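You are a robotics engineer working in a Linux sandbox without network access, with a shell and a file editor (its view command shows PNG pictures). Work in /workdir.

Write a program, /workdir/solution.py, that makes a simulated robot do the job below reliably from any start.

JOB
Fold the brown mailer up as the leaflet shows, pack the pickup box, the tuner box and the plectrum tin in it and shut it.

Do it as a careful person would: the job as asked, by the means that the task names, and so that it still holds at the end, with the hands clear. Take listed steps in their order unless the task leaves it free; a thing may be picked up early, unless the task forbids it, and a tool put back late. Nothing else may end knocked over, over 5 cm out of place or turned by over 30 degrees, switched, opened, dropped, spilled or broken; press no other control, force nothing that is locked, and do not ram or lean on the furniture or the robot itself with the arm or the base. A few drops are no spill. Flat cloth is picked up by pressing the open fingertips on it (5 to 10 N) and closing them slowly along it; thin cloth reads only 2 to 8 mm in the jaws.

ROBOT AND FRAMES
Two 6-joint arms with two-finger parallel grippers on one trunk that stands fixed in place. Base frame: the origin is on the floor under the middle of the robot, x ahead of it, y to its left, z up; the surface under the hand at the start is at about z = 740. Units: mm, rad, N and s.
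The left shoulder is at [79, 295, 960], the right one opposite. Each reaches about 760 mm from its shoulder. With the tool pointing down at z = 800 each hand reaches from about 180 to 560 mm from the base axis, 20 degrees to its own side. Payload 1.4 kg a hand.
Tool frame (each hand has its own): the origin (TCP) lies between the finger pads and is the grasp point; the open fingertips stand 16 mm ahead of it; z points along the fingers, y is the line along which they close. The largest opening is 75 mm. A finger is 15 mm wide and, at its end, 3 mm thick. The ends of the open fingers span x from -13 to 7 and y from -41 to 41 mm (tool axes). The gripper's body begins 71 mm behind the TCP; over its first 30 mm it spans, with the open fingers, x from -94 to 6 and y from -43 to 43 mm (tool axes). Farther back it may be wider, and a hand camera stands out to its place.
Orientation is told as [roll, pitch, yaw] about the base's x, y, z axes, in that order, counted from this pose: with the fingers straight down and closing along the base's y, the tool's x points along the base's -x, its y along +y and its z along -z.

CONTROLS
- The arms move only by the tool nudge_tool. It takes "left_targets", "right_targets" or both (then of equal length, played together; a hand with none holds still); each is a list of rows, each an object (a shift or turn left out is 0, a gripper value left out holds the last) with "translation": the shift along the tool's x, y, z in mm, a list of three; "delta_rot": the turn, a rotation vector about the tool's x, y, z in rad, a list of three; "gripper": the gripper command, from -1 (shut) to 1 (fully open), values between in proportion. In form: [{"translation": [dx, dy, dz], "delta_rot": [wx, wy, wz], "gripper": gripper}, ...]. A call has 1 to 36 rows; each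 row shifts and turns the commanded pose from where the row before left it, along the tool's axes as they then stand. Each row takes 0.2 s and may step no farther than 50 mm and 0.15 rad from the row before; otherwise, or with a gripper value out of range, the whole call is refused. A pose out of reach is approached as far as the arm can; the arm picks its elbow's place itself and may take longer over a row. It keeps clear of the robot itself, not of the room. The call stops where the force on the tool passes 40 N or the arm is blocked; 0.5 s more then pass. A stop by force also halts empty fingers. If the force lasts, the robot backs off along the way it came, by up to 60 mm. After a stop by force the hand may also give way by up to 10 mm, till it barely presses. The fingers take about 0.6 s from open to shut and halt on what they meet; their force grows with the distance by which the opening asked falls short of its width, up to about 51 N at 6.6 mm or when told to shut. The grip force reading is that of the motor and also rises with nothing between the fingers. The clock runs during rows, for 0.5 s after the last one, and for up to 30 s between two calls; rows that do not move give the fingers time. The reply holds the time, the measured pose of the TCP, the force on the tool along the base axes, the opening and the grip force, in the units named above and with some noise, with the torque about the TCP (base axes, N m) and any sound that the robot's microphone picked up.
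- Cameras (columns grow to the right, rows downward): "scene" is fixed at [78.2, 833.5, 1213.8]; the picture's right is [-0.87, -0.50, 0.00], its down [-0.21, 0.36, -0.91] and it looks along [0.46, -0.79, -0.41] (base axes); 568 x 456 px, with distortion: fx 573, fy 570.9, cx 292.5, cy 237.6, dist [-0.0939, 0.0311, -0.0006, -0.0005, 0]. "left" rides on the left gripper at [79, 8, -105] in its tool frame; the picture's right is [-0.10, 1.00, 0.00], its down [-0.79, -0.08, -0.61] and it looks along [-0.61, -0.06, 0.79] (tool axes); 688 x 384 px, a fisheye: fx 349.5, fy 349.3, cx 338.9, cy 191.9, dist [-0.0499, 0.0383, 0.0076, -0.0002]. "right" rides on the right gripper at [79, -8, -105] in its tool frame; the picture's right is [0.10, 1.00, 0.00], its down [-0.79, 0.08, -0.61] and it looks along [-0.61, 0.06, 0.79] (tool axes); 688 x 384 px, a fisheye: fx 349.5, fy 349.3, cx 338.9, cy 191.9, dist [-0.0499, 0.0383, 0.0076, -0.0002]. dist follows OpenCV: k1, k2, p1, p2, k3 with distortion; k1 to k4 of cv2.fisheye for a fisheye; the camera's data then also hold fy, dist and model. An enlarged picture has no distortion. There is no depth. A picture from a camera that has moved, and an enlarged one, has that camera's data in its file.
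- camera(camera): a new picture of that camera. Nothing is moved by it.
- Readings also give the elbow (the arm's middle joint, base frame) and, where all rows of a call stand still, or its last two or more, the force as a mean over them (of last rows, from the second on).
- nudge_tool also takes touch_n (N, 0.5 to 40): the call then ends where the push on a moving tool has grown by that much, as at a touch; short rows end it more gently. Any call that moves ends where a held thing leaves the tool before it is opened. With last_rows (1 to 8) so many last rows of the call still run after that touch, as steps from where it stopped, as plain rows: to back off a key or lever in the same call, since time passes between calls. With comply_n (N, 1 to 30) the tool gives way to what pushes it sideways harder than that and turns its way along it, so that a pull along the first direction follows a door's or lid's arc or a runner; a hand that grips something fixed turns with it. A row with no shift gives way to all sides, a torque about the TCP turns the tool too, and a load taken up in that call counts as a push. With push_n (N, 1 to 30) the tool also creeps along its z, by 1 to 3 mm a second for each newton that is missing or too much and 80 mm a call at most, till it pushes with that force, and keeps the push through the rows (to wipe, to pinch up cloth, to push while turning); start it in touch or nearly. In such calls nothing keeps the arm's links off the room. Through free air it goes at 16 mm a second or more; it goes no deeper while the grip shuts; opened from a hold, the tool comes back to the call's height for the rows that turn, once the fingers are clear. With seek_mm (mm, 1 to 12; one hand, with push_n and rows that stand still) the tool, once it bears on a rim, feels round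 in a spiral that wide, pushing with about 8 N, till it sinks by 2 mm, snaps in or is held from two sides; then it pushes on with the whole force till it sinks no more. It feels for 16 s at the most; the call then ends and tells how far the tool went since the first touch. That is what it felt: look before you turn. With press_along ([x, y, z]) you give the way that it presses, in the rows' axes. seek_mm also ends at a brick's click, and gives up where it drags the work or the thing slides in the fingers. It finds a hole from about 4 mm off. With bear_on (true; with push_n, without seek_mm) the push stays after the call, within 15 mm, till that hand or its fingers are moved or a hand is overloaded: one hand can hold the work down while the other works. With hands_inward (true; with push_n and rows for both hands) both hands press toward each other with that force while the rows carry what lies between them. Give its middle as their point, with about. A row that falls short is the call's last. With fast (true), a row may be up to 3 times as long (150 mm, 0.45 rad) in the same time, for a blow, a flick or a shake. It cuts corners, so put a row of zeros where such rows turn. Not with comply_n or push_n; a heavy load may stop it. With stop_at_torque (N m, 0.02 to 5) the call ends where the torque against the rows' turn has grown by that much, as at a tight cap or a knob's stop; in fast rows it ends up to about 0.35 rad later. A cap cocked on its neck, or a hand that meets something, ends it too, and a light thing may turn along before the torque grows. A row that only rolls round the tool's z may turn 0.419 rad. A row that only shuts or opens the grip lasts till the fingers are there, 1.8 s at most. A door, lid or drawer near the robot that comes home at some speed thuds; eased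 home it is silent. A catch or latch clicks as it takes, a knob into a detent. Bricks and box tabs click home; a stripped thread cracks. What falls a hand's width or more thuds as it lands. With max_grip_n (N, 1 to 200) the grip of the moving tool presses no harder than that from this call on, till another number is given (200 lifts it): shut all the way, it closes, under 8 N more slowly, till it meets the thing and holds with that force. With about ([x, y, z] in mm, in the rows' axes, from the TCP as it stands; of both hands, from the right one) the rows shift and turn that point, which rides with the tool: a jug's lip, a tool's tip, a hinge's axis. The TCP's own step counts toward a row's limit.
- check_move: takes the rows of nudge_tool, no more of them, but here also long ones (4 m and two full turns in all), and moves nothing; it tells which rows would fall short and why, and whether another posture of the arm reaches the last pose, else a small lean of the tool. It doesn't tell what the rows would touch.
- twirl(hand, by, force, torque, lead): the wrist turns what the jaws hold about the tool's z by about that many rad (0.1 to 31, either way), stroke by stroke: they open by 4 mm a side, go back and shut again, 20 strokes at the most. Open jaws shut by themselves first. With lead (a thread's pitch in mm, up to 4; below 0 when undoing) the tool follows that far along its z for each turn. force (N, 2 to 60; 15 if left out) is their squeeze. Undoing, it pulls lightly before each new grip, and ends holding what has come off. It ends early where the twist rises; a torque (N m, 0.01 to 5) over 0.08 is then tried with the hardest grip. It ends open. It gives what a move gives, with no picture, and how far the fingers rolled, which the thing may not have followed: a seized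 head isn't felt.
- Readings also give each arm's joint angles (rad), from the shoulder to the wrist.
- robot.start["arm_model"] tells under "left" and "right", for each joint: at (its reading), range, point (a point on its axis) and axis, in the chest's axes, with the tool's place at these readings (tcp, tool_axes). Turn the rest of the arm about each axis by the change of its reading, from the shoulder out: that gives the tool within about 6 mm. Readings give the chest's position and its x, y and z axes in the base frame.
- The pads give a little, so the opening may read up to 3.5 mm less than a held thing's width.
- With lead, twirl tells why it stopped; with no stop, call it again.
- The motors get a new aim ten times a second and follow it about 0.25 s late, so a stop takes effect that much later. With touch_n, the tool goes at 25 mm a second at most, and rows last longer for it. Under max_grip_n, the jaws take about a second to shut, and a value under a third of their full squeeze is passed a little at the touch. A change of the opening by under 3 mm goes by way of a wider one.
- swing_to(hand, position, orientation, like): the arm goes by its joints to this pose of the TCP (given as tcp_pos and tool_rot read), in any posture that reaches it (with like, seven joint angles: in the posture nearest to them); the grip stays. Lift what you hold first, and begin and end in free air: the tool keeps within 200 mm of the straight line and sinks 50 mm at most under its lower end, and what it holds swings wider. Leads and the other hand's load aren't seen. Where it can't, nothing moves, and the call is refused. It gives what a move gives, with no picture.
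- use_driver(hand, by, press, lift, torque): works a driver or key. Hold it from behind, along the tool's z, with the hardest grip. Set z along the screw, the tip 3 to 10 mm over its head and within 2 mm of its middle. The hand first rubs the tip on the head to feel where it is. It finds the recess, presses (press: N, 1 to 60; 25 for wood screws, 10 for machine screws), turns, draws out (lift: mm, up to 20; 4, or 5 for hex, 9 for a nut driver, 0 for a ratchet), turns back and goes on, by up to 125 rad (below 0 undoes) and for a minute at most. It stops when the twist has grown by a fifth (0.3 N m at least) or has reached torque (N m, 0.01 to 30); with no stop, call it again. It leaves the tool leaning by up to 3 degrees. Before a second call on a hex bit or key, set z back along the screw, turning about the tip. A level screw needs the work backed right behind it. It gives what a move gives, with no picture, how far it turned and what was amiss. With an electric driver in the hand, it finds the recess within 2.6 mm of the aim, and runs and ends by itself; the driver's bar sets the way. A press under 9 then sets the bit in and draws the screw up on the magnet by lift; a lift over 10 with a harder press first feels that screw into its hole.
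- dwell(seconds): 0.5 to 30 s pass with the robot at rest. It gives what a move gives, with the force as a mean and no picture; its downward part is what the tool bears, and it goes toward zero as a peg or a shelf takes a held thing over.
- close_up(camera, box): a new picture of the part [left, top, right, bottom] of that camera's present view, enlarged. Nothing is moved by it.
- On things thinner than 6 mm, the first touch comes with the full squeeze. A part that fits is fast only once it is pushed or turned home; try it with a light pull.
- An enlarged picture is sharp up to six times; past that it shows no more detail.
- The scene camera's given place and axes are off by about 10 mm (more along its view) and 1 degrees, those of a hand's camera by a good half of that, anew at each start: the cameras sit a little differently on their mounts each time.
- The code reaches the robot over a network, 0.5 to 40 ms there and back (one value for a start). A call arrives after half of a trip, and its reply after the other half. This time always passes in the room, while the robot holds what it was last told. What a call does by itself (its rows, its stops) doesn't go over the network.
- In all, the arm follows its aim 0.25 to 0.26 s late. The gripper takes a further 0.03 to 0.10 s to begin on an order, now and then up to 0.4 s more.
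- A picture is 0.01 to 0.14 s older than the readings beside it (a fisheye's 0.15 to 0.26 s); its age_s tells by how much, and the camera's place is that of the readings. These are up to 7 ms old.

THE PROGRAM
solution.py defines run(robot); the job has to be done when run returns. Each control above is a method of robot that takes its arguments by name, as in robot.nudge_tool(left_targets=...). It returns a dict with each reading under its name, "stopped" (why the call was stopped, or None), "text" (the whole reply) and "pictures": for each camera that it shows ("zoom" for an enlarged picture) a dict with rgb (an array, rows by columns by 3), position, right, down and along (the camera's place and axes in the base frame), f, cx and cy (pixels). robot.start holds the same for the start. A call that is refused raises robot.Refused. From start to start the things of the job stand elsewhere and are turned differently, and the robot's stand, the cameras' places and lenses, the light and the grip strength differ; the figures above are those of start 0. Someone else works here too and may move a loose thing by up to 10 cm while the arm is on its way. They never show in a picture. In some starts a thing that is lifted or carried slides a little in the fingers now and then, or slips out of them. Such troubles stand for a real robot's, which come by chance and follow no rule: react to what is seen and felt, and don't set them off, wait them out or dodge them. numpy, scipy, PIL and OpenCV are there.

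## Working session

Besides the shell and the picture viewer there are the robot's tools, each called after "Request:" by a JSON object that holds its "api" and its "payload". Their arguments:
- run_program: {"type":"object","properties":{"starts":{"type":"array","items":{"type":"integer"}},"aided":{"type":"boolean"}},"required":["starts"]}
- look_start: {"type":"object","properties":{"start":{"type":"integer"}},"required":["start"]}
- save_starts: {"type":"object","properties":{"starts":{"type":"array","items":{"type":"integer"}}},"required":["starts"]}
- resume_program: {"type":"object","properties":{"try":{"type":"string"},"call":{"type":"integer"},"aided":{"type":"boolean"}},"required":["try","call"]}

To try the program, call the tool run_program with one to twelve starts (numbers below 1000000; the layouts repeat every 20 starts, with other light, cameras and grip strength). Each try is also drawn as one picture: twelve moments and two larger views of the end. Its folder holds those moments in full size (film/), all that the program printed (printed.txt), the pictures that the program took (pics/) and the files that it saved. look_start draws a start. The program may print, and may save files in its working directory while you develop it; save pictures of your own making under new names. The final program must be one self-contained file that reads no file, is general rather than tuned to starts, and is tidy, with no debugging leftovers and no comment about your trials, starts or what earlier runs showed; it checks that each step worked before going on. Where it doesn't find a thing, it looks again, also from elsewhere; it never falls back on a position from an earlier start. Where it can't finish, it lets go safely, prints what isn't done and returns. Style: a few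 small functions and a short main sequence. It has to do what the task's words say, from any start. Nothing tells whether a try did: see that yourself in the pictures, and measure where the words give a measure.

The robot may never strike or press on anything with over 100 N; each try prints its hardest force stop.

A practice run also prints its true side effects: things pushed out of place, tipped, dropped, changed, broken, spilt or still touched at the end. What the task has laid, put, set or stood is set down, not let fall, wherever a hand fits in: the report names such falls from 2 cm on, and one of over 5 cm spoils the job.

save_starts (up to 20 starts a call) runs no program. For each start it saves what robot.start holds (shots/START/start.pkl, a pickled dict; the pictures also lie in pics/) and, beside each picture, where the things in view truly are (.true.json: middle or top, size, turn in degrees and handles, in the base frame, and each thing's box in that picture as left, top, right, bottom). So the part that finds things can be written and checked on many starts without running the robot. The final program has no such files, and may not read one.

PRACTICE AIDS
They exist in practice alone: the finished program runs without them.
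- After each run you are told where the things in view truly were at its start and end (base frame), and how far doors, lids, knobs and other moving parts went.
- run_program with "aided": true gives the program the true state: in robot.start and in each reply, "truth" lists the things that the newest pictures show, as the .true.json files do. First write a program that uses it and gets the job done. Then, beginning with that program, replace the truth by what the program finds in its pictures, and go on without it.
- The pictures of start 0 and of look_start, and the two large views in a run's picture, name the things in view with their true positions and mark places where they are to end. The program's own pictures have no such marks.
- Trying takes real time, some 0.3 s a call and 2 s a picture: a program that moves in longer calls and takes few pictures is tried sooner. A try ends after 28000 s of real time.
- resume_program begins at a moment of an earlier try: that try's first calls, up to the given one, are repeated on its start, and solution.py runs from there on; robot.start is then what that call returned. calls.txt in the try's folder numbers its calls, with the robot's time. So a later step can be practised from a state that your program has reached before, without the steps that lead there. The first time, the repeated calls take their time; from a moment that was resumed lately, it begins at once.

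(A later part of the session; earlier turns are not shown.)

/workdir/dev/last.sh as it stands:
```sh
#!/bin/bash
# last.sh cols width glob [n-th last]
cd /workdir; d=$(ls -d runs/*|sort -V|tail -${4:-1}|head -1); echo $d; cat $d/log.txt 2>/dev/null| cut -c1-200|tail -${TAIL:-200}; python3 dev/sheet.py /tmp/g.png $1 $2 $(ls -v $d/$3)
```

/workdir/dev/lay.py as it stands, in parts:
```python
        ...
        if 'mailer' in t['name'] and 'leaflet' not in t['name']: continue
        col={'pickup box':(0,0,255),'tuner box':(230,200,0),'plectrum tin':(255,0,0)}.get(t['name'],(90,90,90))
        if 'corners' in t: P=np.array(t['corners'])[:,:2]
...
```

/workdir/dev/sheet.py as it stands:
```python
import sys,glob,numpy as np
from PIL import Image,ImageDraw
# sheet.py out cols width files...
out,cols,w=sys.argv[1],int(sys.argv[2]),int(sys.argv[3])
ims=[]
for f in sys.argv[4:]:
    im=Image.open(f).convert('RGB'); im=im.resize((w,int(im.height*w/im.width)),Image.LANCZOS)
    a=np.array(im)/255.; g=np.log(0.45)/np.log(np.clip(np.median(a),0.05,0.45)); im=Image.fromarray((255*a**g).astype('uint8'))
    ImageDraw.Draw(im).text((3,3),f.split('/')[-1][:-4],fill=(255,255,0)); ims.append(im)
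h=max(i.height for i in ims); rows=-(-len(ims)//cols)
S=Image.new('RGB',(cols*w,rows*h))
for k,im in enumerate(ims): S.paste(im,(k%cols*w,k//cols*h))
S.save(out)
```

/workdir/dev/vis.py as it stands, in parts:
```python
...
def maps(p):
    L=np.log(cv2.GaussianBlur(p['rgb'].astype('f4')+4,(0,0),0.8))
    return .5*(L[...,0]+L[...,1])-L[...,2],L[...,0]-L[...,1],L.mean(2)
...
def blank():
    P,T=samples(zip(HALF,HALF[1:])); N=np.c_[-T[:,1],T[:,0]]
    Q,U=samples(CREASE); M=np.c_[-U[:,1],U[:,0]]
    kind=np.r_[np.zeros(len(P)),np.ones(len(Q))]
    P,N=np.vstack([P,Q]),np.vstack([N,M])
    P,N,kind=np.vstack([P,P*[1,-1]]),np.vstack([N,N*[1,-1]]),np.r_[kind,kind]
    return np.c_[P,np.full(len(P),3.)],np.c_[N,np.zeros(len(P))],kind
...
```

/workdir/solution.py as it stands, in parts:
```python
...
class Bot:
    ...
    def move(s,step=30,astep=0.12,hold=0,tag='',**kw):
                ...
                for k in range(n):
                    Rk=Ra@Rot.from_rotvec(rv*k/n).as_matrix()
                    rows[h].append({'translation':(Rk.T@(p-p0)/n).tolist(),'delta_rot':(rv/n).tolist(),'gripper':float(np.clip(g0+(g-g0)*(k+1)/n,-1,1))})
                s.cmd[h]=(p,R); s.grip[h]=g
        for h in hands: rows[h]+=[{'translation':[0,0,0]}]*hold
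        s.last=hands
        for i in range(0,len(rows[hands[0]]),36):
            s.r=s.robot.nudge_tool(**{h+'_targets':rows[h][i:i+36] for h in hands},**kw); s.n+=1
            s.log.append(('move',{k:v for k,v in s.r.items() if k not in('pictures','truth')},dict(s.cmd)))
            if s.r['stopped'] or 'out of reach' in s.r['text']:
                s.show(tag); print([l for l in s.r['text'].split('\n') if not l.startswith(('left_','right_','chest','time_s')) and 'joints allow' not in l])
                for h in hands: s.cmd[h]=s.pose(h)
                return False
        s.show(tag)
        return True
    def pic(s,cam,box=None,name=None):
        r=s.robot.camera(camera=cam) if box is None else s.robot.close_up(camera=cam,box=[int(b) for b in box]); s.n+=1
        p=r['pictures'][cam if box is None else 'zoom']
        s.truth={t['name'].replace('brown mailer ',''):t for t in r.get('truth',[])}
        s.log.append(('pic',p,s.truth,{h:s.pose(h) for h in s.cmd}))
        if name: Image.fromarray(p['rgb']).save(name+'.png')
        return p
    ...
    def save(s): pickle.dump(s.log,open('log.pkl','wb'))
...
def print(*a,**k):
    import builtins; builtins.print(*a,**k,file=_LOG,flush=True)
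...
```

View /tmp/g.png

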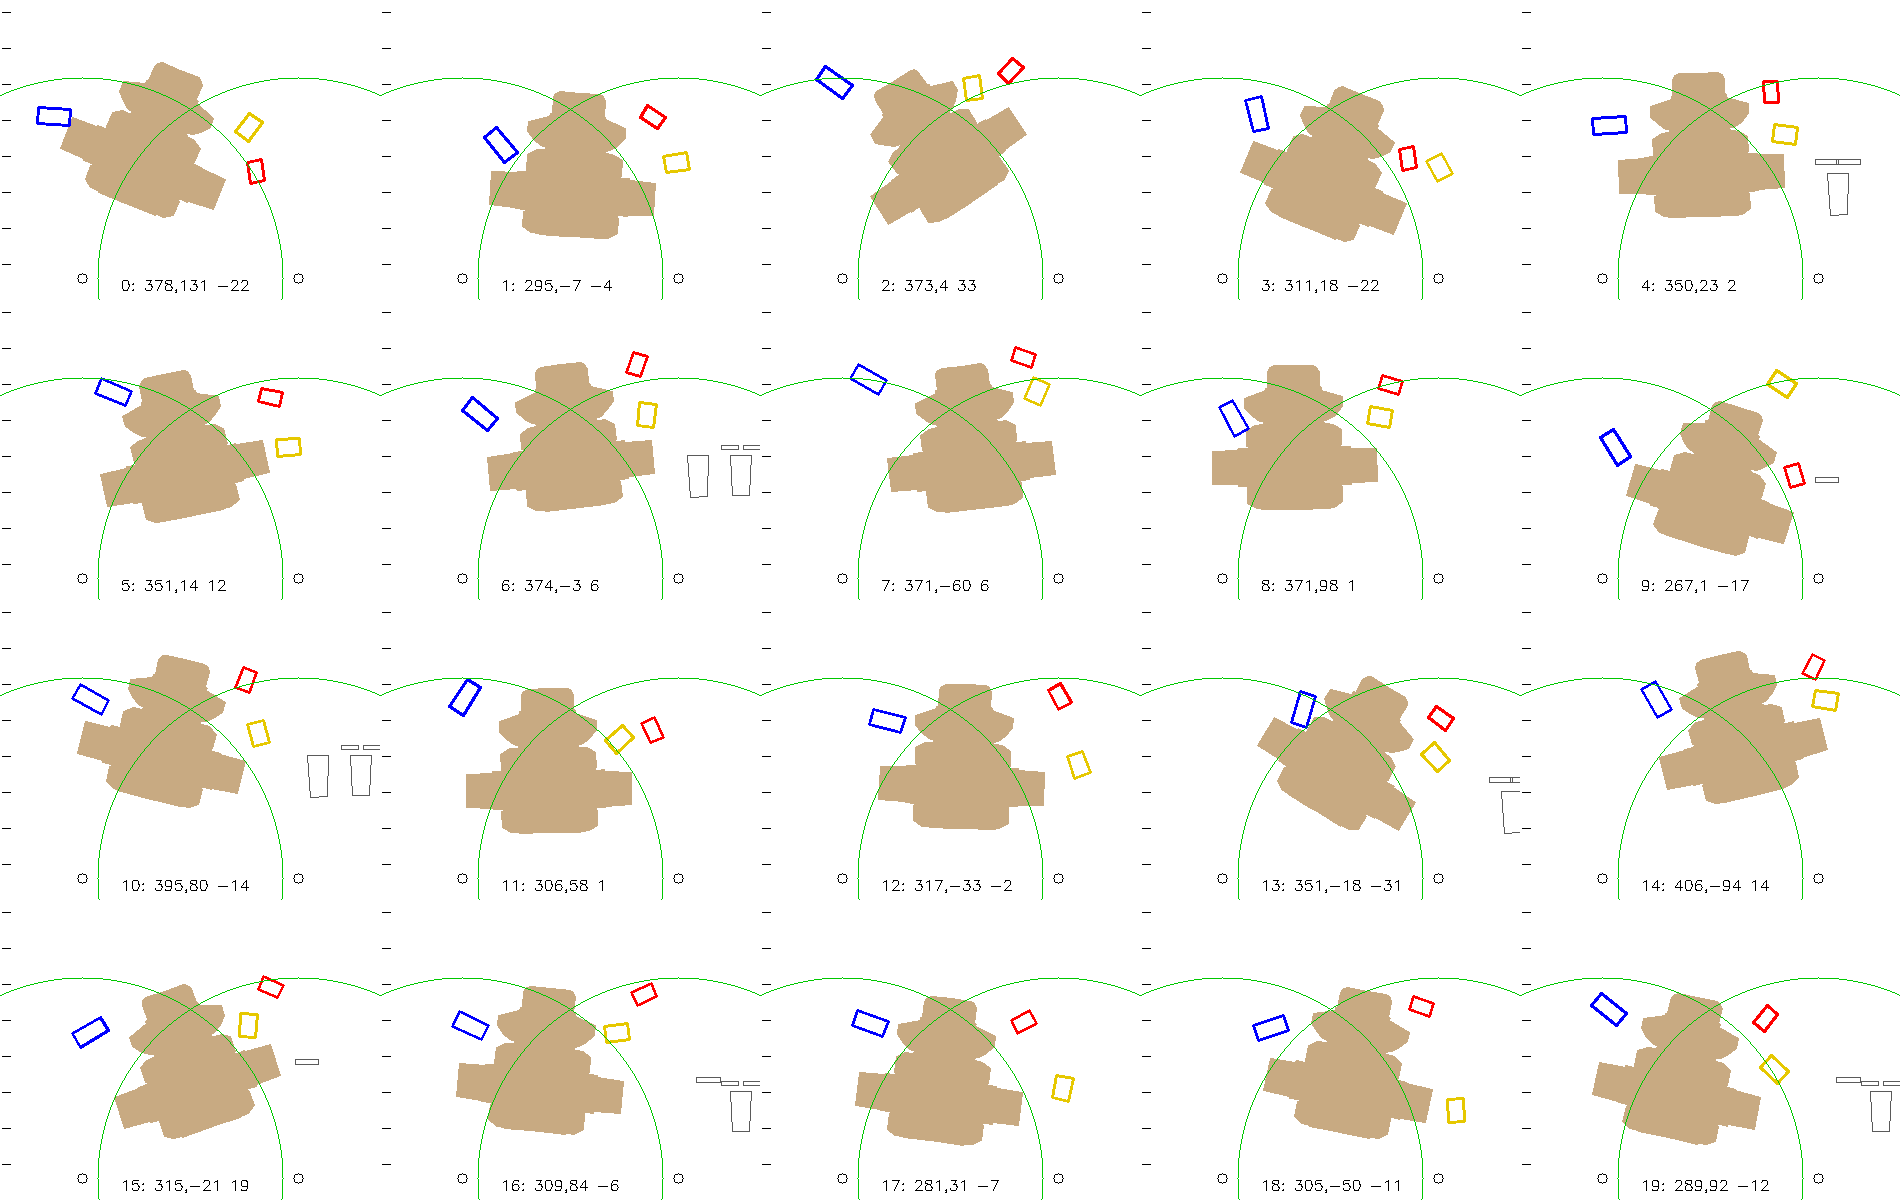

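```bash
mkdir -p /workdir/src; cd /workdir; cat > src/a_geometry.py <<'E'
"""Fold a roll-end mailer, pack three things in it and shut it.

Lengths are in mm and angles in degrees, but for the joints (rad).
Box axes: u toward the lid, v to the left, w up, from the table under the middle of the floor.
"""
import cv2
import numpy as np
from scipy.optimize import least_squares
from scipy.spatial.transform import Rotation

TABLE = 740.0
LEFT, RIGHT = 1, -1
NAME = {LEFT: 'left', RIGHT: 'right'}
TIP = np.array([0, 0, 16.0])


class Failed(Exception):
    """A step could not be done."""


# ---------------------------------------------------------------- geometry

def vec(*values):
    return np.array(values, float)


def unit(v):
    return np.asarray(v, float) / np.linalg.norm(v)


def rotation(rotvec):
    return cv2.Rodrigues(np.asarray(rotvec, float))[0]


def rotvec(R):
    return Rotation.from_matrix(R).as_rotvec()


def turn(axis, degrees):
    return rotation(unit(axis) * np.radians(degrees))


def frame(R=np.eye(3), p=(0, 0, 0)):
    T = np.eye(4)
    T[:3, :3], T[:3, 3] = R, p
    return T


def offset(x):
    """The small move with shift x[:3] and rotation vector x[3:]."""
    return frame(rotation(x[3:6]), x[:3])


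def hinge(point, axis, degrees):
    R = turn(axis, degrees)
    return frame(R, point - R @ point)


def apply(T, points):
    return np.asarray(points, float) @ T[:3, :3].T + T[:3, 3]


def inverse(T):
    return frame(T[:3, :3].T, -T[:3, :3].T @ T[:3, 3])


def on_table(x, y, yaw):
    return frame(turn((0, 0, 1), yaw), (x, y, TABLE))


def pointing(fingers, camera):
    """Tool axes with the fingers along the first direction and the camera toward the second."""
    z = unit(fingers)
    x = unit(camera - z * np.dot(camera, z))
    return np.stack([x, np.cross(z, x), z], 1)


def tool(place, R, point=TIP):
    """The tool pose that brings a point of the tool to a place."""
    return frame(R, place - R @ point)


def blend(A, B, share):
    R = A[:3, :3] @ rotation(share * rotvec(A[:3, :3].T @ B[:3, :3]))
    return frame(R, A[:3, 3] + share * (B[:3, 3] - A[:3, 3]))


def gap(A, B):
    """Distance and angle (rad) between two poses."""
    return np.linalg.norm(A[:3, 3] - B[:3, 3]), np.linalg.norm(rotvec(A[:3, :3].T @ B[:3, :3]))


def cos(degrees):
    return np.cos(np.radians(degrees))


def sin(degrees):
    return np.sin(np.radians(degrees))


E
cat > src/b_arms.py <<'E'
# ---------------------------------------------------------------- arms

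class Arm:
    """One arm: its model, its errors (joint offsets, base, camera mount) and its present aim."""
    JOINTS = [0, 1, 3, 4, 5, 6]
    SPREAD = np.r_[[.012] * 3, [.04] * 3, [10] * 3, [.005] * 3, [5] * 3, [.009] * 3]

    def __init__(self, side, start):
        self.side, self.name = side, NAME[side]
        model, chest = start['arm_model'][self.name], vec(*start['chest position'])
        self.at, self.limits, points, axes = (np.array(model[k])[self.JOINTS] for k in ('at', 'range', 'point', 'axis'))
        self.points, self.axes = points + chest, axes / np.linalg.norm(axes, axis=1)[:, None]
        self.home = frame(Rotation.from_matrix(np.array(model['tool_axes']).T).as_matrix(), model['tcp'] + chest)
        self.errors = np.zeros(18)
        self.read(start)
        self.aim, self.opening = self.joints, self.width

    def chain(self, joints):
        """The tool pose as the robot reckons it, and the joints' points and axes."""
        R, t, points, axes = np.eye(3), np.zeros(3), [], []
        for point, axis, angle in zip(self.points, self.axes, joints - self.at):
            points.append(R @ point + t)
            axes.append(R @ axis)
            R = R @ rotation(axis * angle)
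            t = points[-1] - R @ point
        return frame(R, t) @ self.home, np.array(points), np.array(axes)

    def solve(self, T, joints):
        """The joint angles near the given ones for a reckoned pose, and the miss that is left."""
        for _ in range(40):
            now, points, axes = self.chain(joints)
            miss = np.r_[T[:3, 3] - now[:3, 3], 150 * rotvec(T[:3, :3] @ now[:3, :3].T)]
            if np.linalg.norm(miss) < .02:
                break
            J = np.vstack([np.cross(axes, now[:3, 3] - points).T, 150 * axes.T])
            step = np.linalg.solve(J.T @ J + 30 * np.eye(6), J.T @ miss)
            joints = np.clip(joints + step * min(1, .4 / abs(step).max()), *(self.limits + [.045, -.045]).T)
        return joints, np.linalg.norm(miss)

    def base(self, errors):
        shoulder = frame(p=self.points[0])
        return shoulder @ offset(errors[6:12]) @ inverse(shoulder)

    def true_pose(self, joints, errors=None):
        errors = self.errors if errors is None else errors
        return self.base(errors) @ self.chain(joints + errors[:6])[0]

    def true_camera(self, joints, given, errors=None):
        errors = self.errors if errors is None else errors
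        mount = frame(p=(79, 0, -105))
        in_tool = mount @ offset(errors[12:]) @ inverse(mount) @ inverse(self.chain(joints)[0]) @ given
        return self.true_pose(joints, errors) @ in_tool

    def joints_for(self, T, near=None):
        near = self.aim if near is None else near
        joints, miss = self.solve(inverse(self.base(self.errors)) @ T, near + self.errors[:6])
        return joints - self.errors[:6], miss

    def reaches(self, *poses):
        joints = self.at
        for T in poses:
            joints, miss = self.joints_for(T, joints)
            if miss > 1 or joints[3 - 1] < .25:
                return False
        return True

    def read(self, reply):
        R = Rotation.from_euler('xyz', reply[self.name + '_tool_rot']).as_matrix() * [-1, 1, -1]
        rough = np.array(reply[self.name + '_joint angles'])[self.JOINTS]
        self.joints = self.solve(frame(R, reply[self.name + '_tcp_pos']), rough)[0]
        self.width = reply[self.name + '_grip_width']
        self.force = vec(*reply[self.name + '_ft_force'])

    @property
    def pose(self):
        return self.true_pose(self.joints)

    @property
    def goal(self):
        return self.true_pose(self.aim)

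    def row_to(self, T, opening):
        """The row that takes the aim on to a true pose."""
        joints, miss = self.joints_for(T)
        if miss > 2: note('out of reach', self.name, T[:3, 3], miss, joints)
        step = inverse(self.chain(self.aim)[0]) @ self.chain(joints)[0]
        self.aim, self.opening = joints, opening
        return {'translation': step[:3, 3].tolist(), 'delta_rot': rotvec(step[:3, :3]).tolist(),
                'gripper': float(np.clip(opening / 37.5 - 1, -1, 1))}


class Rig:
    """Both arms and the cameras, in true coordinates."""

    def __init__(self, robot):
        self.robot = robot
        self.arms = {side: Arm(side, robot.start) for side in NAME}
        self.reply = robot.start

    def __getitem__(self, side):
        return self.arms[side]

    def take(self, reply):
        self.reply = reply
        for arm in self.arms.values():
            arm.read(reply)

    def move(self, paths, step=40, rest=0, **options):
        """Play paths {side: [pose, opening or (pose, opening), ...]} together; False if stopped."""
        rows = {side: [] for side in paths}
        for k in range(max(map(len, paths.values()))):
            legs = {side: self.leg(self[side], path[k] if k < len(path) else ()) for side, path in paths.items()}
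            count = 1
            for A, B, _, _ in legs.values():
                distance, angle = gap(A, B)
                count = max(count, int(np.ceil(max(distance / step, angle / min(.13, step / 100)))))
            for side, (A, B, a, b) in legs.items():
                rows[side] += [self[side].row_to(blend(A, B, s), a + (b - a) * s) for s in np.arange(1, count + 1) / count]
        for side in rows:
            rows[side] += [{'translation': [0, 0, 0]}] * rest
        for k in range(0, len(rows[side]), 36):
            targets = {NAME[side] + '_targets': rows[side][k:k + 36] for side in rows}
            self.take(self.robot.nudge_tool(**targets, **options))
            if self.reply['stopped'] or 'out of reach' in self.reply['text']:
                for side in rows:
                    self[side].aim = self[side].joints
                return False
        return True

    @staticmethod
    def leg(arm, waypoint):
        pose, opening = arm.goal, arm.opening
        for part in waypoint if isinstance(waypoint, tuple) else (waypoint,):
            pose, opening = (part, opening) if np.ndim(part) else (pose, part)
        return arm.goal, pose, arm.opening, opening

    def go(self, side, *path, **options):
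        return self.move({side: path}, **options)

    def look(self, side):
        """A picture from a hand's camera."""
        self.take(self.robot.camera(camera=NAME[side]))
        return View(self.reply['pictures'][NAME[side]], self[side])


E
cat > src/c_views.py <<'E'
# ---------------------------------------------------------------- pictures

class View:
    """A picture with its camera's pose and its colour maps."""

    def __init__(self, picture, arm=None):
        self.picture, self.arm = picture, arm
        axes = np.stack([picture[k] for k in ('right', 'down', 'along')], 1)
        self.pose = self.given = frame(Rotation.from_matrix(axes).as_matrix(), picture['position'])
        if arm:
            self.joints = arm.joints
            self.pose = arm.true_camera(self.joints, self.given)
        log = np.log(cv2.GaussianBlur(picture['rgb'].astype('f4') + 4, (0, 0), .8))
        self.warmth = (log[..., 0] + log[..., 1]) / 2 - log[..., 2]
        self.redness = log[..., 0] - log[..., 1]
        self.light = log.mean(2)

    def pixels(self, points, pose=None):
        p = self.picture
        x, y, z = np.moveaxis(apply(inverse(self.pose if pose is None else pose), points), -1, 0)
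        k = p.get('dist')
        if p.get('model') == 'fisheye':
            r = np.hypot(x, y) + 1e-9
            t = np.minimum(np.arctan2(r, z), 1.4)
            scale = t * np.polyval([k[3], k[2], k[1], k[0], 1], t * t) / r
            x, y = x * scale, y * scale
        else:
            x, y = np.clip([x, y] / np.maximum(z, 1e-3), -2, 2)
            if p.get('model') == 'radial':
                r = x * x + y * y
                scale = np.polyval([k[4], k[1], k[0], 1], r)
                x, y = (x * scale + 2 * k[2] * x * y + k[3] * (r + 2 * x * x),
                        y * scale + 2 * k[3] * x * y + k[2] * (r + 2 * y * y))
        return np.stack([p['cx'] + p['f'] * x, p['cy'] + p.get('fy', p['f']) * y], -1)

    def sample(self, image, points, pose=None):
        """An image's values where the points show; NaN outside it."""
        px = self.pixels(points, pose).astype('f4')
        values = cv2.remap(image, px.reshape(len(px), -1, 2), None, cv2.INTER_LINEAR, borderValue=np.nan)
        return values.reshape(px.shape[:-1])

    def browns(self):
        """Warmth and light where card or wood shows, NaN elsewhere."""
        ground = grid(np.arange(230, 520, 4), np.arange(-200, 240, 4), TABLE)
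        warmth, redness = self.sample(self.warmth, ground), self.sample(self.redness, ground)
        brown = warmth > np.nanpercentile(warmth, 85) - .35
        mask = (abs(self.warmth - np.median(warmth[brown]) - .04) < .22) & (abs(self.redness - np.median(redness[brown])) < .12)
        mask = cv2.erode(mask.astype('u1'), np.ones((5, 5))) > 0
        return [np.where(mask, image, np.nan).astype('f4') for image in (self.warmth, self.light)]


def grid(xs, ys, z):
    return np.stack(np.meshgrid(xs, ys, z, indexing='ij'), -1)[:, :, 0].astype(float)


E
cat > src/d_blank.py <<'E'
# ---------------------------------------------------------------- the flat blank

OUTLINE = [(-119, 12), (-119, 85), (-117, 87), (-115.5, 109), (-101, 132), (-58.5, 132), (-54.5, 128), (-52.5, 133),
           (-52.5, 156), (-48.3, 157), (-45.5, 229), (45.5, 229), (48.3, 157), (52.5, 156), (52.5, 133), (54.5, 128),
           (58.5, 132), (101, 132), (115.5, 109), (117, 87), (123, 80), (127.5, 97), (140.5, 115), (163, 135.5),
           (191, 135.5), (211, 77.5), (218.9, 77.5), (221, 72.3), (263, 72.3), (275, 66), (280.5, 55), (280.5, 0)]
CREASES = [((-51.5, 0), (-51.5, 80)), ((51.5, 0), (51.5, 80)), ((119.3, 0), (119.3, 72)), ((218.9, 0), (218.9, 68)),
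           ((-48, 88), (-16, 88)), ((48, 88), (16, 88)), ((60, 85), (112, 85)), ((-60, 85), (-112, 85)),
           ((128, 77.1), (205, 77.1))]
STEP_FILTER = vec(-1, -1, -1, -1, -1, -.5, 0, .5, 1, 1, 1, 1, 1) / 5.5
LINE_FILTER = vec(1, 1, .6, 0, -.6, -1.2, -1.6, -1.2, -.6, 0, .6, 1, 1) / 5.2


def along(segments, spacing=6):
    """Points spread along segments of the blank's left half and of its mirror image, and their normals."""
    points, normals = [], []
    for a, b in np.array(list(segments), float):
        count = int(np.linalg.norm(b - a) // spacing)
        for k in range(count):
            points.append([*a + (b - a) * (k + .5) / count, 3])
            normals.append(np.cross((0, 0, 1), [*unit(b - a), 0]))
    return [np.vstack([half, np.multiply(half, [1, -1, 1])]) for half in (points, normals)]


EDGE_POINTS, EDGE_NORMALS = along(zip(OUTLINE, OUTLINE[1:]))
CREASE_POINTS, CREASE_NORMALS = along(CREASES)


def search_blank(view):
    """Likely places (x, y, yaw) of the flat blank, best first: its outline is less warm than the wood."""
    xs, ys = np.arange(-150, 900, 4), np.arange(-520, 540, 4)
    top = view.sample(view.browns()[0], grid(xs, ys, TABLE + 3))
    slopes = [cv2.GaussianBlur(np.nan_to_num(np.clip(g, -.03, .03)), (0, 0), 1.3) for g in np.gradient(top)]
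    found = []
    for yaw in range(-51, 52, 3):
        R = turn((0, 0, 1), yaw)
        cells = np.round(EDGE_POINTS @ R.T / 4).astype(int)
        score = sum(n[0] * slopes[0][82 + i:166 + i, 76 + j:188 + j] + n[1] * slopes[1][82 + i:166 + i, 76 + j:188 + j]
                    for (i, j, _), n in zip(cells, EDGE_NORMALS @ R.T))
        i, j = np.unravel_index(score.argmax(), score.shape)
        found.append((score[i, j], xs[82 + i], ys[76 + j], yaw))
    return [place[1:] for place in sorted(found, reverse=True)[:3]]


def fit_blank(view, box, reaches=(16, 12, 8, 5, 3, 3)):
    """The camera's pose in the box's axes, from the blank's edges and creases, and how many points agree."""
    warmth, light = view.browns()
    points, normals = np.vstack([EDGE_POINTS, CREASE_POINTS]), np.vstack([EDGE_NORMALS, CREASE_NORMALS])
    tangents, is_edge = np.cross((0, 0, 1), normals), np.arange(len(points)) < len(EDGE_POINTS)
    guess, x = inverse(box) @ view.pose, np.zeros(6)
    for reach in reaches:
        pose, across = guess @ offset(x), np.arange(-reach - 3, reach + 3.1, .5)
        strips = (points[:, None, None] + normals[:, None, None] * across[:, None, None]
                  + tangents[:, None, None] * vec(-2, 0, 2)[:, None])
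        windows = [np.lib.stride_tricks.sliding_window_view(view.sample(image, strips, pose).mean(2), 13, 1)
                   for image in (warmth, light)]
        shifts, good = peaks(np.where(is_edge[:, None], windows[0] @ STEP_FILTER, windows[1] @ LINE_FILTER), .015)
        if good.sum() < 30:
            return pose, 0
        seen = (points + normals * (shifts / 2 - reach)[:, None])[good]
        px = view.pixels(seen, pose)
        way = (view.pixels(seen + tangents[good], pose) - px)[:, ::-1] * [-1, 1]
        way /= np.linalg.norm(way, axis=1)[:, None]
        fit = least_squares(lambda x: np.r_[((view.pixels(points[good], guess @ offset(x)) - px) * way).sum(1),
                                            x / vec(40, 40, 40, .15, .15, .15)],
                            x, loss='cauchy', f_scale=reach / 5, x_scale=vec(1, 1, 1, .003, .003, .003))
        x = fit.x
    return guess @ offset(x), int((abs(fit.fun[:-6]) < 1).sum())


def peaks(responses, least):
    """Where each row peaks, between its samples, and whether that peak can be trusted."""
    rows, filled = np.arange(len(responses)), np.nan_to_num(responses)
    best = filled.argmax(1)
    k = np.clip(best, 1, filled.shape[1] - 2)
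    before, top, after = filled[rows, k - 1], filled[rows, k], filled[rows, k + 1]
    good = (np.isfinite(responses).mean(1) > .7) & (top > least) & (k == best)
    return k + (before - after) / np.minimum(before + after - 2 * top, -1e-6) / 2, good


def flat_place(T):
    return vec(*T[:2, 3], np.degrees(np.arctan2(T[1, 0], T[0, 0])))


def sight_blank(view, guess=None):
    """The camera's pose in the box's axes, or None if the flat blank is not made out."""
    pose, agreeing = fit_blank(view, guess) if guess is not None else (None, 0)
    if agreeing < 170:
        pose, agreeing = max((fit_blank(view, on_table(*place)) for place in search_blank(view)), key=lambda f: f[1])
    note('sight', agreeing)
    return pose if agreeing >= 170 else None


def adjust(rig, sights, box):
    """Fit both arms' errors and the blank's place to all sights; gives the blank's frame and each sight's miss."""
    def misses(x):
        errors, box = {LEFT: x[:18], RIGHT: x[18:36]}, on_table(*x[36:])
        moves = [inverse(box @ seen) @ view.arm.true_camera(view.joints, view.given, errors[view.arm.side])
                 for view, seen in sights]
        return np.array([np.r_[apply(T, (0, 0, 200)) - (0, 0, 200), 150 * rotvec(T[:3, :3])] for T in moves]) * 2

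    spread = np.tile(Arm.SPREAD, 2)
    x = np.r_[rig[LEFT].errors, rig[RIGHT].errors, flat_place(box)]
    x = least_squares(lambda x: np.r_[misses(x).ravel(), x[:36] / spread], x, loss='soft_l1', f_scale=2,
                      x_scale=np.r_[spread, 10, 10, 2], ftol=1e-4).x
    rig[LEFT].errors, rig[RIGHT].errors = x[:18], x[18:36]
    return on_table(*x[36:]), np.linalg.norm(misses(x), axis=1) / 2


def parked(side):
    return frame(pointing((0, 0, -1), (-1, 0, 0)), (300, 300 * side, 985)), 75


def survey_poses(side, box):
    """Varied poses from which a hand's camera sees the middle of the blank."""
    target = apply(box, (40, 0, 0))
    for ahead, inward, roll, distance in ((0, 5, 0, 200), (-12, 10, -35, 150), (-5, 40, 0, 170), (25, 30, 30, 170),
                                          (20, 35, 90, 170), (0, 5, 70, 130), (30, -5, 10, 130)):
        R = turn((1, 0, 0), -side * inward) @ turn((0, 1, 0), -ahead) @ turn((0, 0, 1), -side * roll) @ parked(side)[0][:3, :3]
        T = tool(target, R, vec(15, 0, 0) + distance * vec(-.25, 0, .97))
        T[:3, 3] = np.maximum(T[:3, 3], (285, -np.inf, TABLE + 85))
        yield T


def calibrate(rig):
    """Look at the flat blank from many sides, learn the arms' errors from it and give its frame."""
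    rig.move({side: [parked(side)] for side in NAME})
    sights, box = [], None
    for side in NAME:
        overview = frame(pointing((0, -.1 * side, -1), (-1, 0, 0)), (340, 70 * side, 965))
        rig.go(side, overview, rest=1)
        view = rig.look(side)
        seen = sight_blank(view)
        if seen is not None:
            sights.append((view, seen))
            box = adjust(rig, sights, view.pose @ inverse(seen))[0]
        for T in survey_poses(side, box):
            if rig[side].reaches(T) and rig.go(side, T, rest=1):
                view = rig.look(side)
                seen = sight_blank(view, box)
                if seen is not None:
                    sights.append((view, seen))
        box, misses = adjust(rig, sights, box)
        note('cal', flat_place(box), misses, np.degrees(rig[side].errors[:6]), rig[side].errors[6:9], rig[side].errors[12:15])
        rig.go(side, parked(side))
    return box


E
cat > dev/devlib.py <<'E'
# ---------------------------------------------------------------- DEV
import pickle, builtins, os
from PIL import Image
np.set_printoptions(precision=1,suppress=True,linewidth=200)
_LOG=open('log.txt','w')
def note(*a): builtins.print(*[f'{x:.1f}' if isinstance(x,float) else x for x in a],file=_LOG,flush=True)
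TR={}; S={}
def short(k): return ''.join(w[0] for w in k.split())
def tr(r):
    T={t['name'].replace('brown mailer ',''):t for t in r.get('truth',[])}; TR.update(T)
    out=[]
    for k,t in T.items():
        if 'now' in t and abs(t['now']-S.get(('ang',k),0))>1.5: S['ang',k]=t['now']; out.append(f"{short(k)}={t['now']:.0f}")
        if k in('brown mailer','pickup box','tuner box','plectrum tin'):
            s=f"{short(k)}@{t['centre'][0]:.0f},{t['centre'][1]:.0f},{t['centre'][2]:.0f},{t['yaw']+90:.0f},{t['tilt']}"
            if s!=S.get(('pos',k)): S['pos',k]=s; out.append(s)
    return ' '.join(out)
class Spy:
    def __init__(s,robot): s._r=robot; s.start=robot.start; s.Refused=robot.Refused; s.n=0
    def __getattr__(s,k):
        def f(**kw):
            r=getattr(s._r,k)(**kw); s.n+=1; return r
        return f
_move=Rig.move
def move(s,paths,tag='',**k):
    ok=_move(s,paths,**k); r=s.reply; f=lambda a:','.join(f'{x:.0f}' for x in a); B=S.get('box',np.eye(4))
    t=tr(r); snd=[l for l in r['text'].split('\n') if 'sound' in l or 'heard' in l]
    if tag or t or not ok or snd:
        note(f'[{s.robot.n}]{tag}',*[f"{NAME[h][0]}:{f(apply(inverse(B)@s[h].pose,TIP))} e{f(B[:3,:3].T@(s[h].pose-s[h].goal)[:3,3])} F{f(B[:3,:3].T@s[h].force)} w{s[h].width:.0f}" for h in paths],*snd,t)
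    if not ok: note('   STOP',r['stopped'],[l for l in r['text'].split('\n') if not l.startswith(('left_','right_','chest','time_s')) and 'joints allow' not in l])
    S['hist'][s.robot.n]=dict(arms={h:(a.errors,a.aim,a.opening) for h,a in s.arms.items()},S={k:v for k,v in S.items() if k!='hist'},TR=dict(TR),t=r['time_s'])
    pickle.dump(S['hist'],open('hist.pkl','wb'))
    return ok
Rig.move=move
def begin(robot,run=None):
    rig=Rig(Spy(robot)); S['hist']={}
    if run:
        H=pickle.load(open(f'/workdir/runs/{run}/hist.pkl','rb')); n=max(k for k in H if H[k]['t']<=robot.start['time_s']+.3); h=H[n]
        for sd,a in rig.arms.items(): a.errors,a.aim,a.opening=h['arms'][sd]
        S.update(h['S']); TR.update(h['TR']); rig.robot.n=n; S['hist']={k:v for k,v in H.items() if k<=n}; note('resumed',n)
    else:
        S['scene']=robot.start['pictures']['scene']; tr(robot.start)
        S['box']=calibrate(rig); t=TR.get('brown mailer')
        if t: S['W']=S['box']@inverse(on_table(*t['centre'][:2],t['yaw']+90))
        rig.go(LEFT,75,tag='calibrated')
    return rig
def truebox():
    t=TR['brown mailer']; S['box']=S['W']@on_table(*t['centre'][:2],t['yaw']+90); return S['box']
def shot(rig,name,X=(0,0,50),half=170):
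    v=View(S['scene']); X=apply(S['box'],X); c=v.pixels(X); h=half*v.picture['f']/apply(inverse(v.pose),X)[2]; H,W=v.light.shape
    r=rig.robot.close_up(camera='scene',box=[int(x) for x in(max(0,c[0]-h*1.25),max(0,c[1]-h),min(W,c[0]+h*1.25),min(H,c[1]+h))])
    im=r['pictures']['zoom']['rgb']; im=np.clip((im/255.)**.8*255*1.15,0,255).astype('u1')
    Image.fromarray(im).save(f's{rig.robot.n:03d}_{name}.png'); t=tr(r)
    if t: note(f'[{rig.robot.n}]pic {name}',t)
    return View(r['pictures']['zoom'])
def hand(rig,side,name):
    v=rig.look(side); Image.fromarray(v.picture['rgb']).save(f's{rig.robot.n:03d}_{name}.png'); t=tr(rig.reply)
    if t: note(f'[{rig.robot.n}]pic {name}',t)
    return v
E
cat > dev/mk.sh <<'E'
#!/bin/bash
cd /workdir; cat src/[a-y]_*.py dev/devlib.py dev/$1.py > solution.py; python3 -m py_compile solution.py
E
chmod +x dev/mk.sh
cat > dev/e5.py <<'E'
def run(robot):
    rig=begin(robot); B=S['box']
    v=shot(rig,'flat',(30,0,0),200); seen,n=fit_blank(v,B); corr=B@seen@inverse(v.pose); note('scene',n,corr)
    P=vec(350,0,860); d=unit(P-apply(corr,v.pose[:3,3])); out=[]
    side=np.cross(d,(0,0,1)); dn=np.cross(d,side)
    for k,(cam,op) in enumerate(((side*np.sign(-side[0]),0),(side*np.sign(-side[0]),75),(d,0),(d,75),(-d,0),(-d,75))):
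        for h in (RIGHT,LEFT):
            T=frame(pointing(dn*np.sign(-dn[2]),cam),P)
            if rig[h].reaches(T):
                rig.go(h,(T,op),rest=3,tag='pose'); v=shot(rig,f'g{k}',apply(inverse(B)@T,(0,0,-70)),115); out.append((k,v.picture,corr@v.pose,rig[h].pose)); rig.go(h,parked(h)); break
    pickle.dump(out,open('g.pkl','wb'))
E
dev/mk.sh e5
```

```text
(no output)
```

Request:
{"api": "run_program", "payload": {"starts": [4], "aided": true}}

```text
start 4: the program crashed; ended at 4 s after 3 calls; force stops 0; side effects: none; picture: runs/013_start4/film.png
truly, at the start (base frame, mm): brown mailer middle [350.0, 23.0, 741.0], turned -88.0 degrees; pickup box middle [485.0, 279.0, 749.0], turned 94.0 degrees; brown mailer inside top [354.0, 23.0, 743.0], turned -88.0 degrees; tuner box middle [460.0, -209.0, 748.0], turned -97.0 degrees; plectrum tin middle [578.0, -170.0, 748.0], turned 2.0 degrees; brown mailer right inner wall middle [355.0, -173.0, 741.0], turned to -0.0 degrees (shut 90.0, open 0.0); brown mailer right wall top middle [354.0, -137.0, 741.0], turned to -0.0 degrees (shut 90.0, open 0.0); brown mailer right outer wall middle [353.0, -99.0, 741.0], turned to -0.0 degrees (shut 90.0, open 0.0); red plug middle [383.0, -325.0, 747.0], turned -90.0 degrees; brown mailer right front ear middle [269.0, -87.0, 741.0], turned to -0.0 degrees (shut 90.0, open 0.0); brown mailer right back ear middle [437.0, -82.0, 741.0], turned to 0.0 degrees (shut 90.0, open 0.0); brown mailer left front ear middle [263.0, 128.0, 741.0], turned to -0.0 degrees (shut 90.0, open 0.0); red patch lead middle [284.0, -355.0, 743.0]; brown mailer front wall middle [265.0, 21.0, 741.0], turned to 0.0 degrees (shut 90.0, open 0.0); red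 plug middle [383.0, -385.0, 747.0], turned -90.0 degrees; brown mailer left outer wall middle [346.0, 146.0, 741.0], turned to -0.0 degrees (shut 90.0, open 0.0)
truly, at the end (base frame, mm): brown mailer middle [350.0, 23.0, 741.0], turned -88.0 degrees; pickup box middle [485.0, 279.0, 749.0], turned 94.0 degrees; brown mailer inside top [354.0, 23.0, 743.0], turned -88.0 degrees; tuner box middle [460.0, -209.0, 748.0], turned -97.0 degrees; plectrum tin middle [578.0, -170.0, 748.0], turned 2.0 degrees; brown mailer front wall middle [265.0, 21.0, 741.0], turned to 0.0 degrees (shut 90.0, open 0.0); brown mailer left outer wall middle [346.0, 146.0, 741.0], turned to -0.0 degrees (shut 90.0, open 0.0); red patch lead middle [284.0, -355.0, 743.0]; brown mailer left front ear middle [263.0, 128.0, 741.0], turned to -0.0 degrees (shut 90.0, open 0.0); red plug middle [383.0, -325.0, 747.0], turned -90.0 degrees; brown mailer back wall middle [435.0, 26.0, 741.0], turned to -0.0 degrees (shut 90.0, open 0.0); brown mailer left back ear middle [431.0, 133.0, 741.0], turned to 0.0 degrees (shut 90.0, open 0.0); brown mailer left wall top middle [345.0, 183.0, 741.0], turned to -0.0 degrees (shut 90.0, open 0.0); red plug middle [383.0, -385.0, 747.0], turned -90.0 degrees; brown mailer left inner wall middle [344.0, 219.0, 741.0], turned to -0.0 degrees (shut 90.0, open 0.0); brown mailer right inner wall middle [355.0, -173.0, 741.0], turned to -0.0 degrees (shut 90.0, open 0.0)
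truly, parts that move: brown mailer right inner wall turns from 90 (shut) to 0 (open) degrees: -0 at the start, -0 to -0 on the way, -0 at the end; brown mailer right wall top turns from 90 (shut) to 0 (open) degrees: -0 at the start, -0 to -0 on the way, -0 at the end; brown mailer right outer wall turns from 90 (shut) to 0 (open) degrees: -0 at the start, -0 to -0 on the way, -0 at the end; brown mailer right front ear turns from 90 (shut) to 0 (open) degrees: -0 at the start, -0 to -0 on the way, -0 at the end; brown mailer right back ear turns from 90 (shut) to 0 (open) degrees: 0 at the start, 0 to 0 on the way, 0 at the end; brown mailer left front ear turns from 90 (shut) to 0 (open) degrees: -0 at the start, -0 to -0 on the way, -0 at the end; brown mailer front wall turns from 90 (shut) to 0 (open) degrees: 0 at the start, 0 to 0 on the way, 0 at the end; brown mailer left outer wall turns from 90 (shut) to 0 (open) degrees: -0 at the start, -0 to -0 on the way, -0 at the end
Traceback (most recent call last):
  File "solution.py", line 509, in run
    rig=begin(robot); B=S['box']
  File "solution.py", line 491, in begin
    S['box']=calibrate(rig); t=TR.get('brown mailer')
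             ~~~~~~~~~^^^^^
  File "solution.py", line 432, in calibrate
    view = rig.look(side)
  File "solution.py", line 242, in look
    self.take(self.robot.camera(camera=NAME[side]))
    ~~~~~~~~~^^^^^^^^^^^^^^^^^^^^^^^^^^^^^^^^^^^^^^
  File "solution.py", line 206, in take
    arm.read(reply)
    ~~~~~~~~^^^^^^^
  File "solution.py", line 168, in read
    R = Rotation.from_euler('xyz', reply[self.name + '_tool_rot']).as_matrix() * [-1, 1, -1]
                                   ~~~~~^^^^^^^^^^^^^^^^^^^^^^^^^
KeyError: 'left_tool_rot'
```

```bash
cd /workdir; dev/last.sh 4 480 's*.png'
```

```text
runs/013_start4ls: cannot access 'runs/013_start4/s*.png': No such file or directory
Traceback (most recent call last):
  File "/workdir/dev/sheet.py", line 10, in <module>
    h=max(i.height for i in ims); rows=-(-len(ims)//cols)
ValueError: max() iterable argument is empty
```

```bash
cd /workdir; python3 - <<'E'
s=open('src/b_arms.py').read()
s=s.replace("""        self.take(self.robot.camera(camera=NAME[side]))
        return View(self.reply['pictures'][NAME[side]], self[side])""","""        return View(self.robot.camera(camera=NAME[side])['pictures'][NAME[side]], self[side])""")
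open('src/b_arms.py','w').write(s)
s=open('dev/devlib.py').read()
s=s.replace("r=getattr(s._r,k)(**kw); s.n+=1; return r","r=s.last=getattr(s._r,k)(**kw); s.n+=1; return r").replace("t=tr(rig.reply)","t=tr(rig.robot.last)")
open('dev/devlib.py','w').write(s)
E
dev/mk.sh e5
```

```text
(no output)
```

Request:
{"api": "run_program", "payload": {"starts": [4], "aided": true}}

```text
start 4: the program ran to its end; ended at 106 s after 55 calls; force stops 0; side effects: none; picture: runs/014_start4/film.png
truly, at the start (base frame, mm): brown mailer middle [350.0, 23.0, 741.0], turned -88.0 degrees; pickup box middle [485.0, 279.0, 749.0], turned 94.0 degrees; brown mailer inside top [354.0, 23.0, 743.0], turned -88.0 degrees; tuner box middle [460.0, -209.0, 748.0], turned -97.0 degrees; plectrum tin middle [578.0, -170.0, 748.0], turned 2.0 degrees; brown mailer right inner wall middle [355.0, -173.0, 741.0], turned to -0.0 degrees (shut 90.0, open 0.0); brown mailer right wall top middle [354.0, -137.0, 741.0], turned to -0.0 degrees (shut 90.0, open 0.0); brown mailer right outer wall middle [353.0, -99.0, 741.0], turned to -0.0 degrees (shut 90.0, open 0.0); red plug middle [383.0, -325.0, 747.0], turned -90.0 degrees; brown mailer right front ear middle [269.0, -87.0, 741.0], turned to -0.0 degrees (shut 90.0, open 0.0); brown mailer right back ear middle [437.0, -82.0, 741.0], turned to 0.0 degrees (shut 90.0, open 0.0); brown mailer left front ear middle [263.0, 128.0, 741.0], turned to -0.0 degrees (shut 90.0, open 0.0); red patch lead middle [284.0, -355.0, 743.0]; brown mailer front wall middle [265.0, 21.0, 741.0], turned to 0.0 degrees (shut 90.0, open 0.0); red plug middle [383.0, -385.0, 747.0], turned -90.0 degrees; brown mailer left outer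 wall middle [346.0, 146.0, 741.0], turned to -0.0 degrees (shut 90.0, open 0.0)
truly, at the end (base frame, mm): brown mailer middle [350.0, 23.0, 741.0], turned -88.0 degrees; pickup box middle [485.0, 279.0, 749.0], turned 94.0 degrees; brown mailer inside top [354.0, 23.0, 743.0], turned -88.0 degrees; tuner box middle [460.0, -209.0, 748.0], turned -97.0 degrees; plectrum tin middle [578.0, -170.0, 748.0], turned 2.0 degrees; red patch lead middle [284.0, -355.0, 743.0]; red plug middle [383.0, -325.0, 747.0], turned -90.0 degrees; brown mailer left inner wall middle [344.0, 219.0, 741.0], turned to -0.0 degrees (shut 90.0, open 0.0); red plug middle [383.0, -385.0, 747.0], turned -90.0 degrees; brown mailer left wall top middle [345.0, 183.0, 741.0], turned to -0.0 degrees (shut 90.0, open 0.0); brown mailer right inner wall middle [355.0, -173.0, 741.0], turned to -0.0 degrees (shut 90.0, open 0.0); brown mailer left outer wall middle [346.0, 146.0, 741.0], turned to -0.0 degrees (shut 90.0, open 0.0); yellow plug middle [373.0, -445.0, 745.0], turned -90.0 degrees; brown mailer left front ear middle [263.0, 128.0, 741.0], turned to -0.0 degrees (shut 90.0, open 0.0); yellow power lead middle [284.0, -475.0, 743.0]; brown mailer right wall top middle [354.0, -137.0, 741.0], turned to -0.0 degrees (shut 90.0, open 0.0)
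truly, parts that move: brown mailer right inner wall turns from 90 (shut) to 0 (open) degrees: -0 at the start, -0 to -0 on the way, -0 at the end; brown mailer right wall top turns from 90 (shut) to 0 (open) degrees: -0 at the start, -0 to -0 on the way, -0 at the end; brown mailer right outer wall turns from 90 (shut) to 0 (open) degrees: -0 at the start, -0 to -0 on the way, -0 at the end; brown mailer right front ear turns from 90 (shut) to 0 (open) degrees: -0 at the start, -0 to -0 on the way, -0 at the end; brown mailer right back ear turns from 90 (shut) to 0 (open) degrees: 0 at the start, 0 to 0 on the way, 0 at the end; brown mailer left front ear turns from 90 (shut) to 0 (open) degrees: -0 at the start, -0 to -0 on the way, -0 at the end; brown mailer front wall turns from 90 (shut) to 0 (open) degrees: 0 at the start, 0 to 0 on the way, 0 at the end; brown mailer left outer wall turns from 90 (shut) to 0 (open) degrees: -0 at the start, -0 to -0 on the way, -0 at the end
```

```bash
cd /workdir; dev/last.sh 4 480 's*.png'
```

```text
runs/014_start4
sight 263
sight 242
sight 227
sight 244
sight 267
sight 256
sight 222
sight 224
cal [357.6  24.5   1.7] [1.1 1.3 1.5 0.6 0.5 0.7 0.4 0.9] [-0.  -0.2  0.8 -2.7  0.4 -0.3] [-0.   0.   4.6] [-2.3 -0.5  0.3]
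sight 268
sight 225
sight 242
sight 182
sight 213
sight 160
sight 176
sight 213
cal [347.8  26.4   1.7] [1.1 1.3 1.5 0.6 0.5 0.7 0.4 0.9 1.3 1.3 1.  1.2 1.  0.7 0.6] [-0.4 -0.6  0.8  1.9 -2.   2.8] [ 9.7 -2.1 -2.5] [ 1.8  2.2 -7.7]
[36]calibrated l:-49,277,230 e0,-1,1 F-0,1,-0 w75 
scene 223 [[  1.   -0.   -0.    3. ]
 [  0.    1.    0.   -6.7]
 [  0.   -0.    1.  -12.6]
 [  0.    0.    0.    1. ]]
[38]pose r:0,-32,107 e0,-2,3 F-2,-2,1 w0 
[41]pose r:-2,-33,107 e-2,-2,3 F-1,-0,0 w75 
[44]pose l:1,-30,105 e1,0,1 F0,-0,-0 w0 
[47]pose l:0,-28,104 e0,2,-1 F-1,1,0 w75 
[50]pose l:2,-29,106 e2,2,2 F-1,1,-1 w0 
[53]pose l:2,-30,104 e2,-0,-0 F1,1,1 w75 
```

```bash
cd /workdir; cat > /tmp/gr.py <<'E'
exec(''.join(open(f'/workdir/src/{n}.py').read() for n in('a_geometry','b_arms','c_views')))
import pickle; from PIL import Image
ims=[]
for k,p,cam,T in pickle.load(open('/workdir/runs/014_start4/g.pkl','rb')):
    if k not in(1,2,3): continue
    v=View(p); a,z=np.meshgrid(np.arange(-130,110,.35) if k<2 else np.arange(-90,90,.35),np.arange(-210,30,.35))
    G=np.stack([a,0*a,z] if k<2 else [0*a-(0),a,z],-1); px=v.pixels(apply(T,G),cam).astype('f4')
    o=cv2.remap(p['rgb'],px,None,cv2.INTER_CUBIC); o=np.clip((o/255.)**.55*300,0,255).astype('u1')
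    for aa in range(-120,110,10):
        for zz in range(-200,21,10): cv2.circle(o,(int((aa-a[0,0])/.35),int((zz+210)/.35)),3 if aa%50==0 and zz%50==0 else 1,(255,0,0) if aa==0 or zz==0 else (0,255,255),-1)
    ims.append(o)
Image.fromarray(np.hstack(ims)).save('/tmp/g.png')
E
python3 /tmp/gr.py
```

```text
(no output)
```

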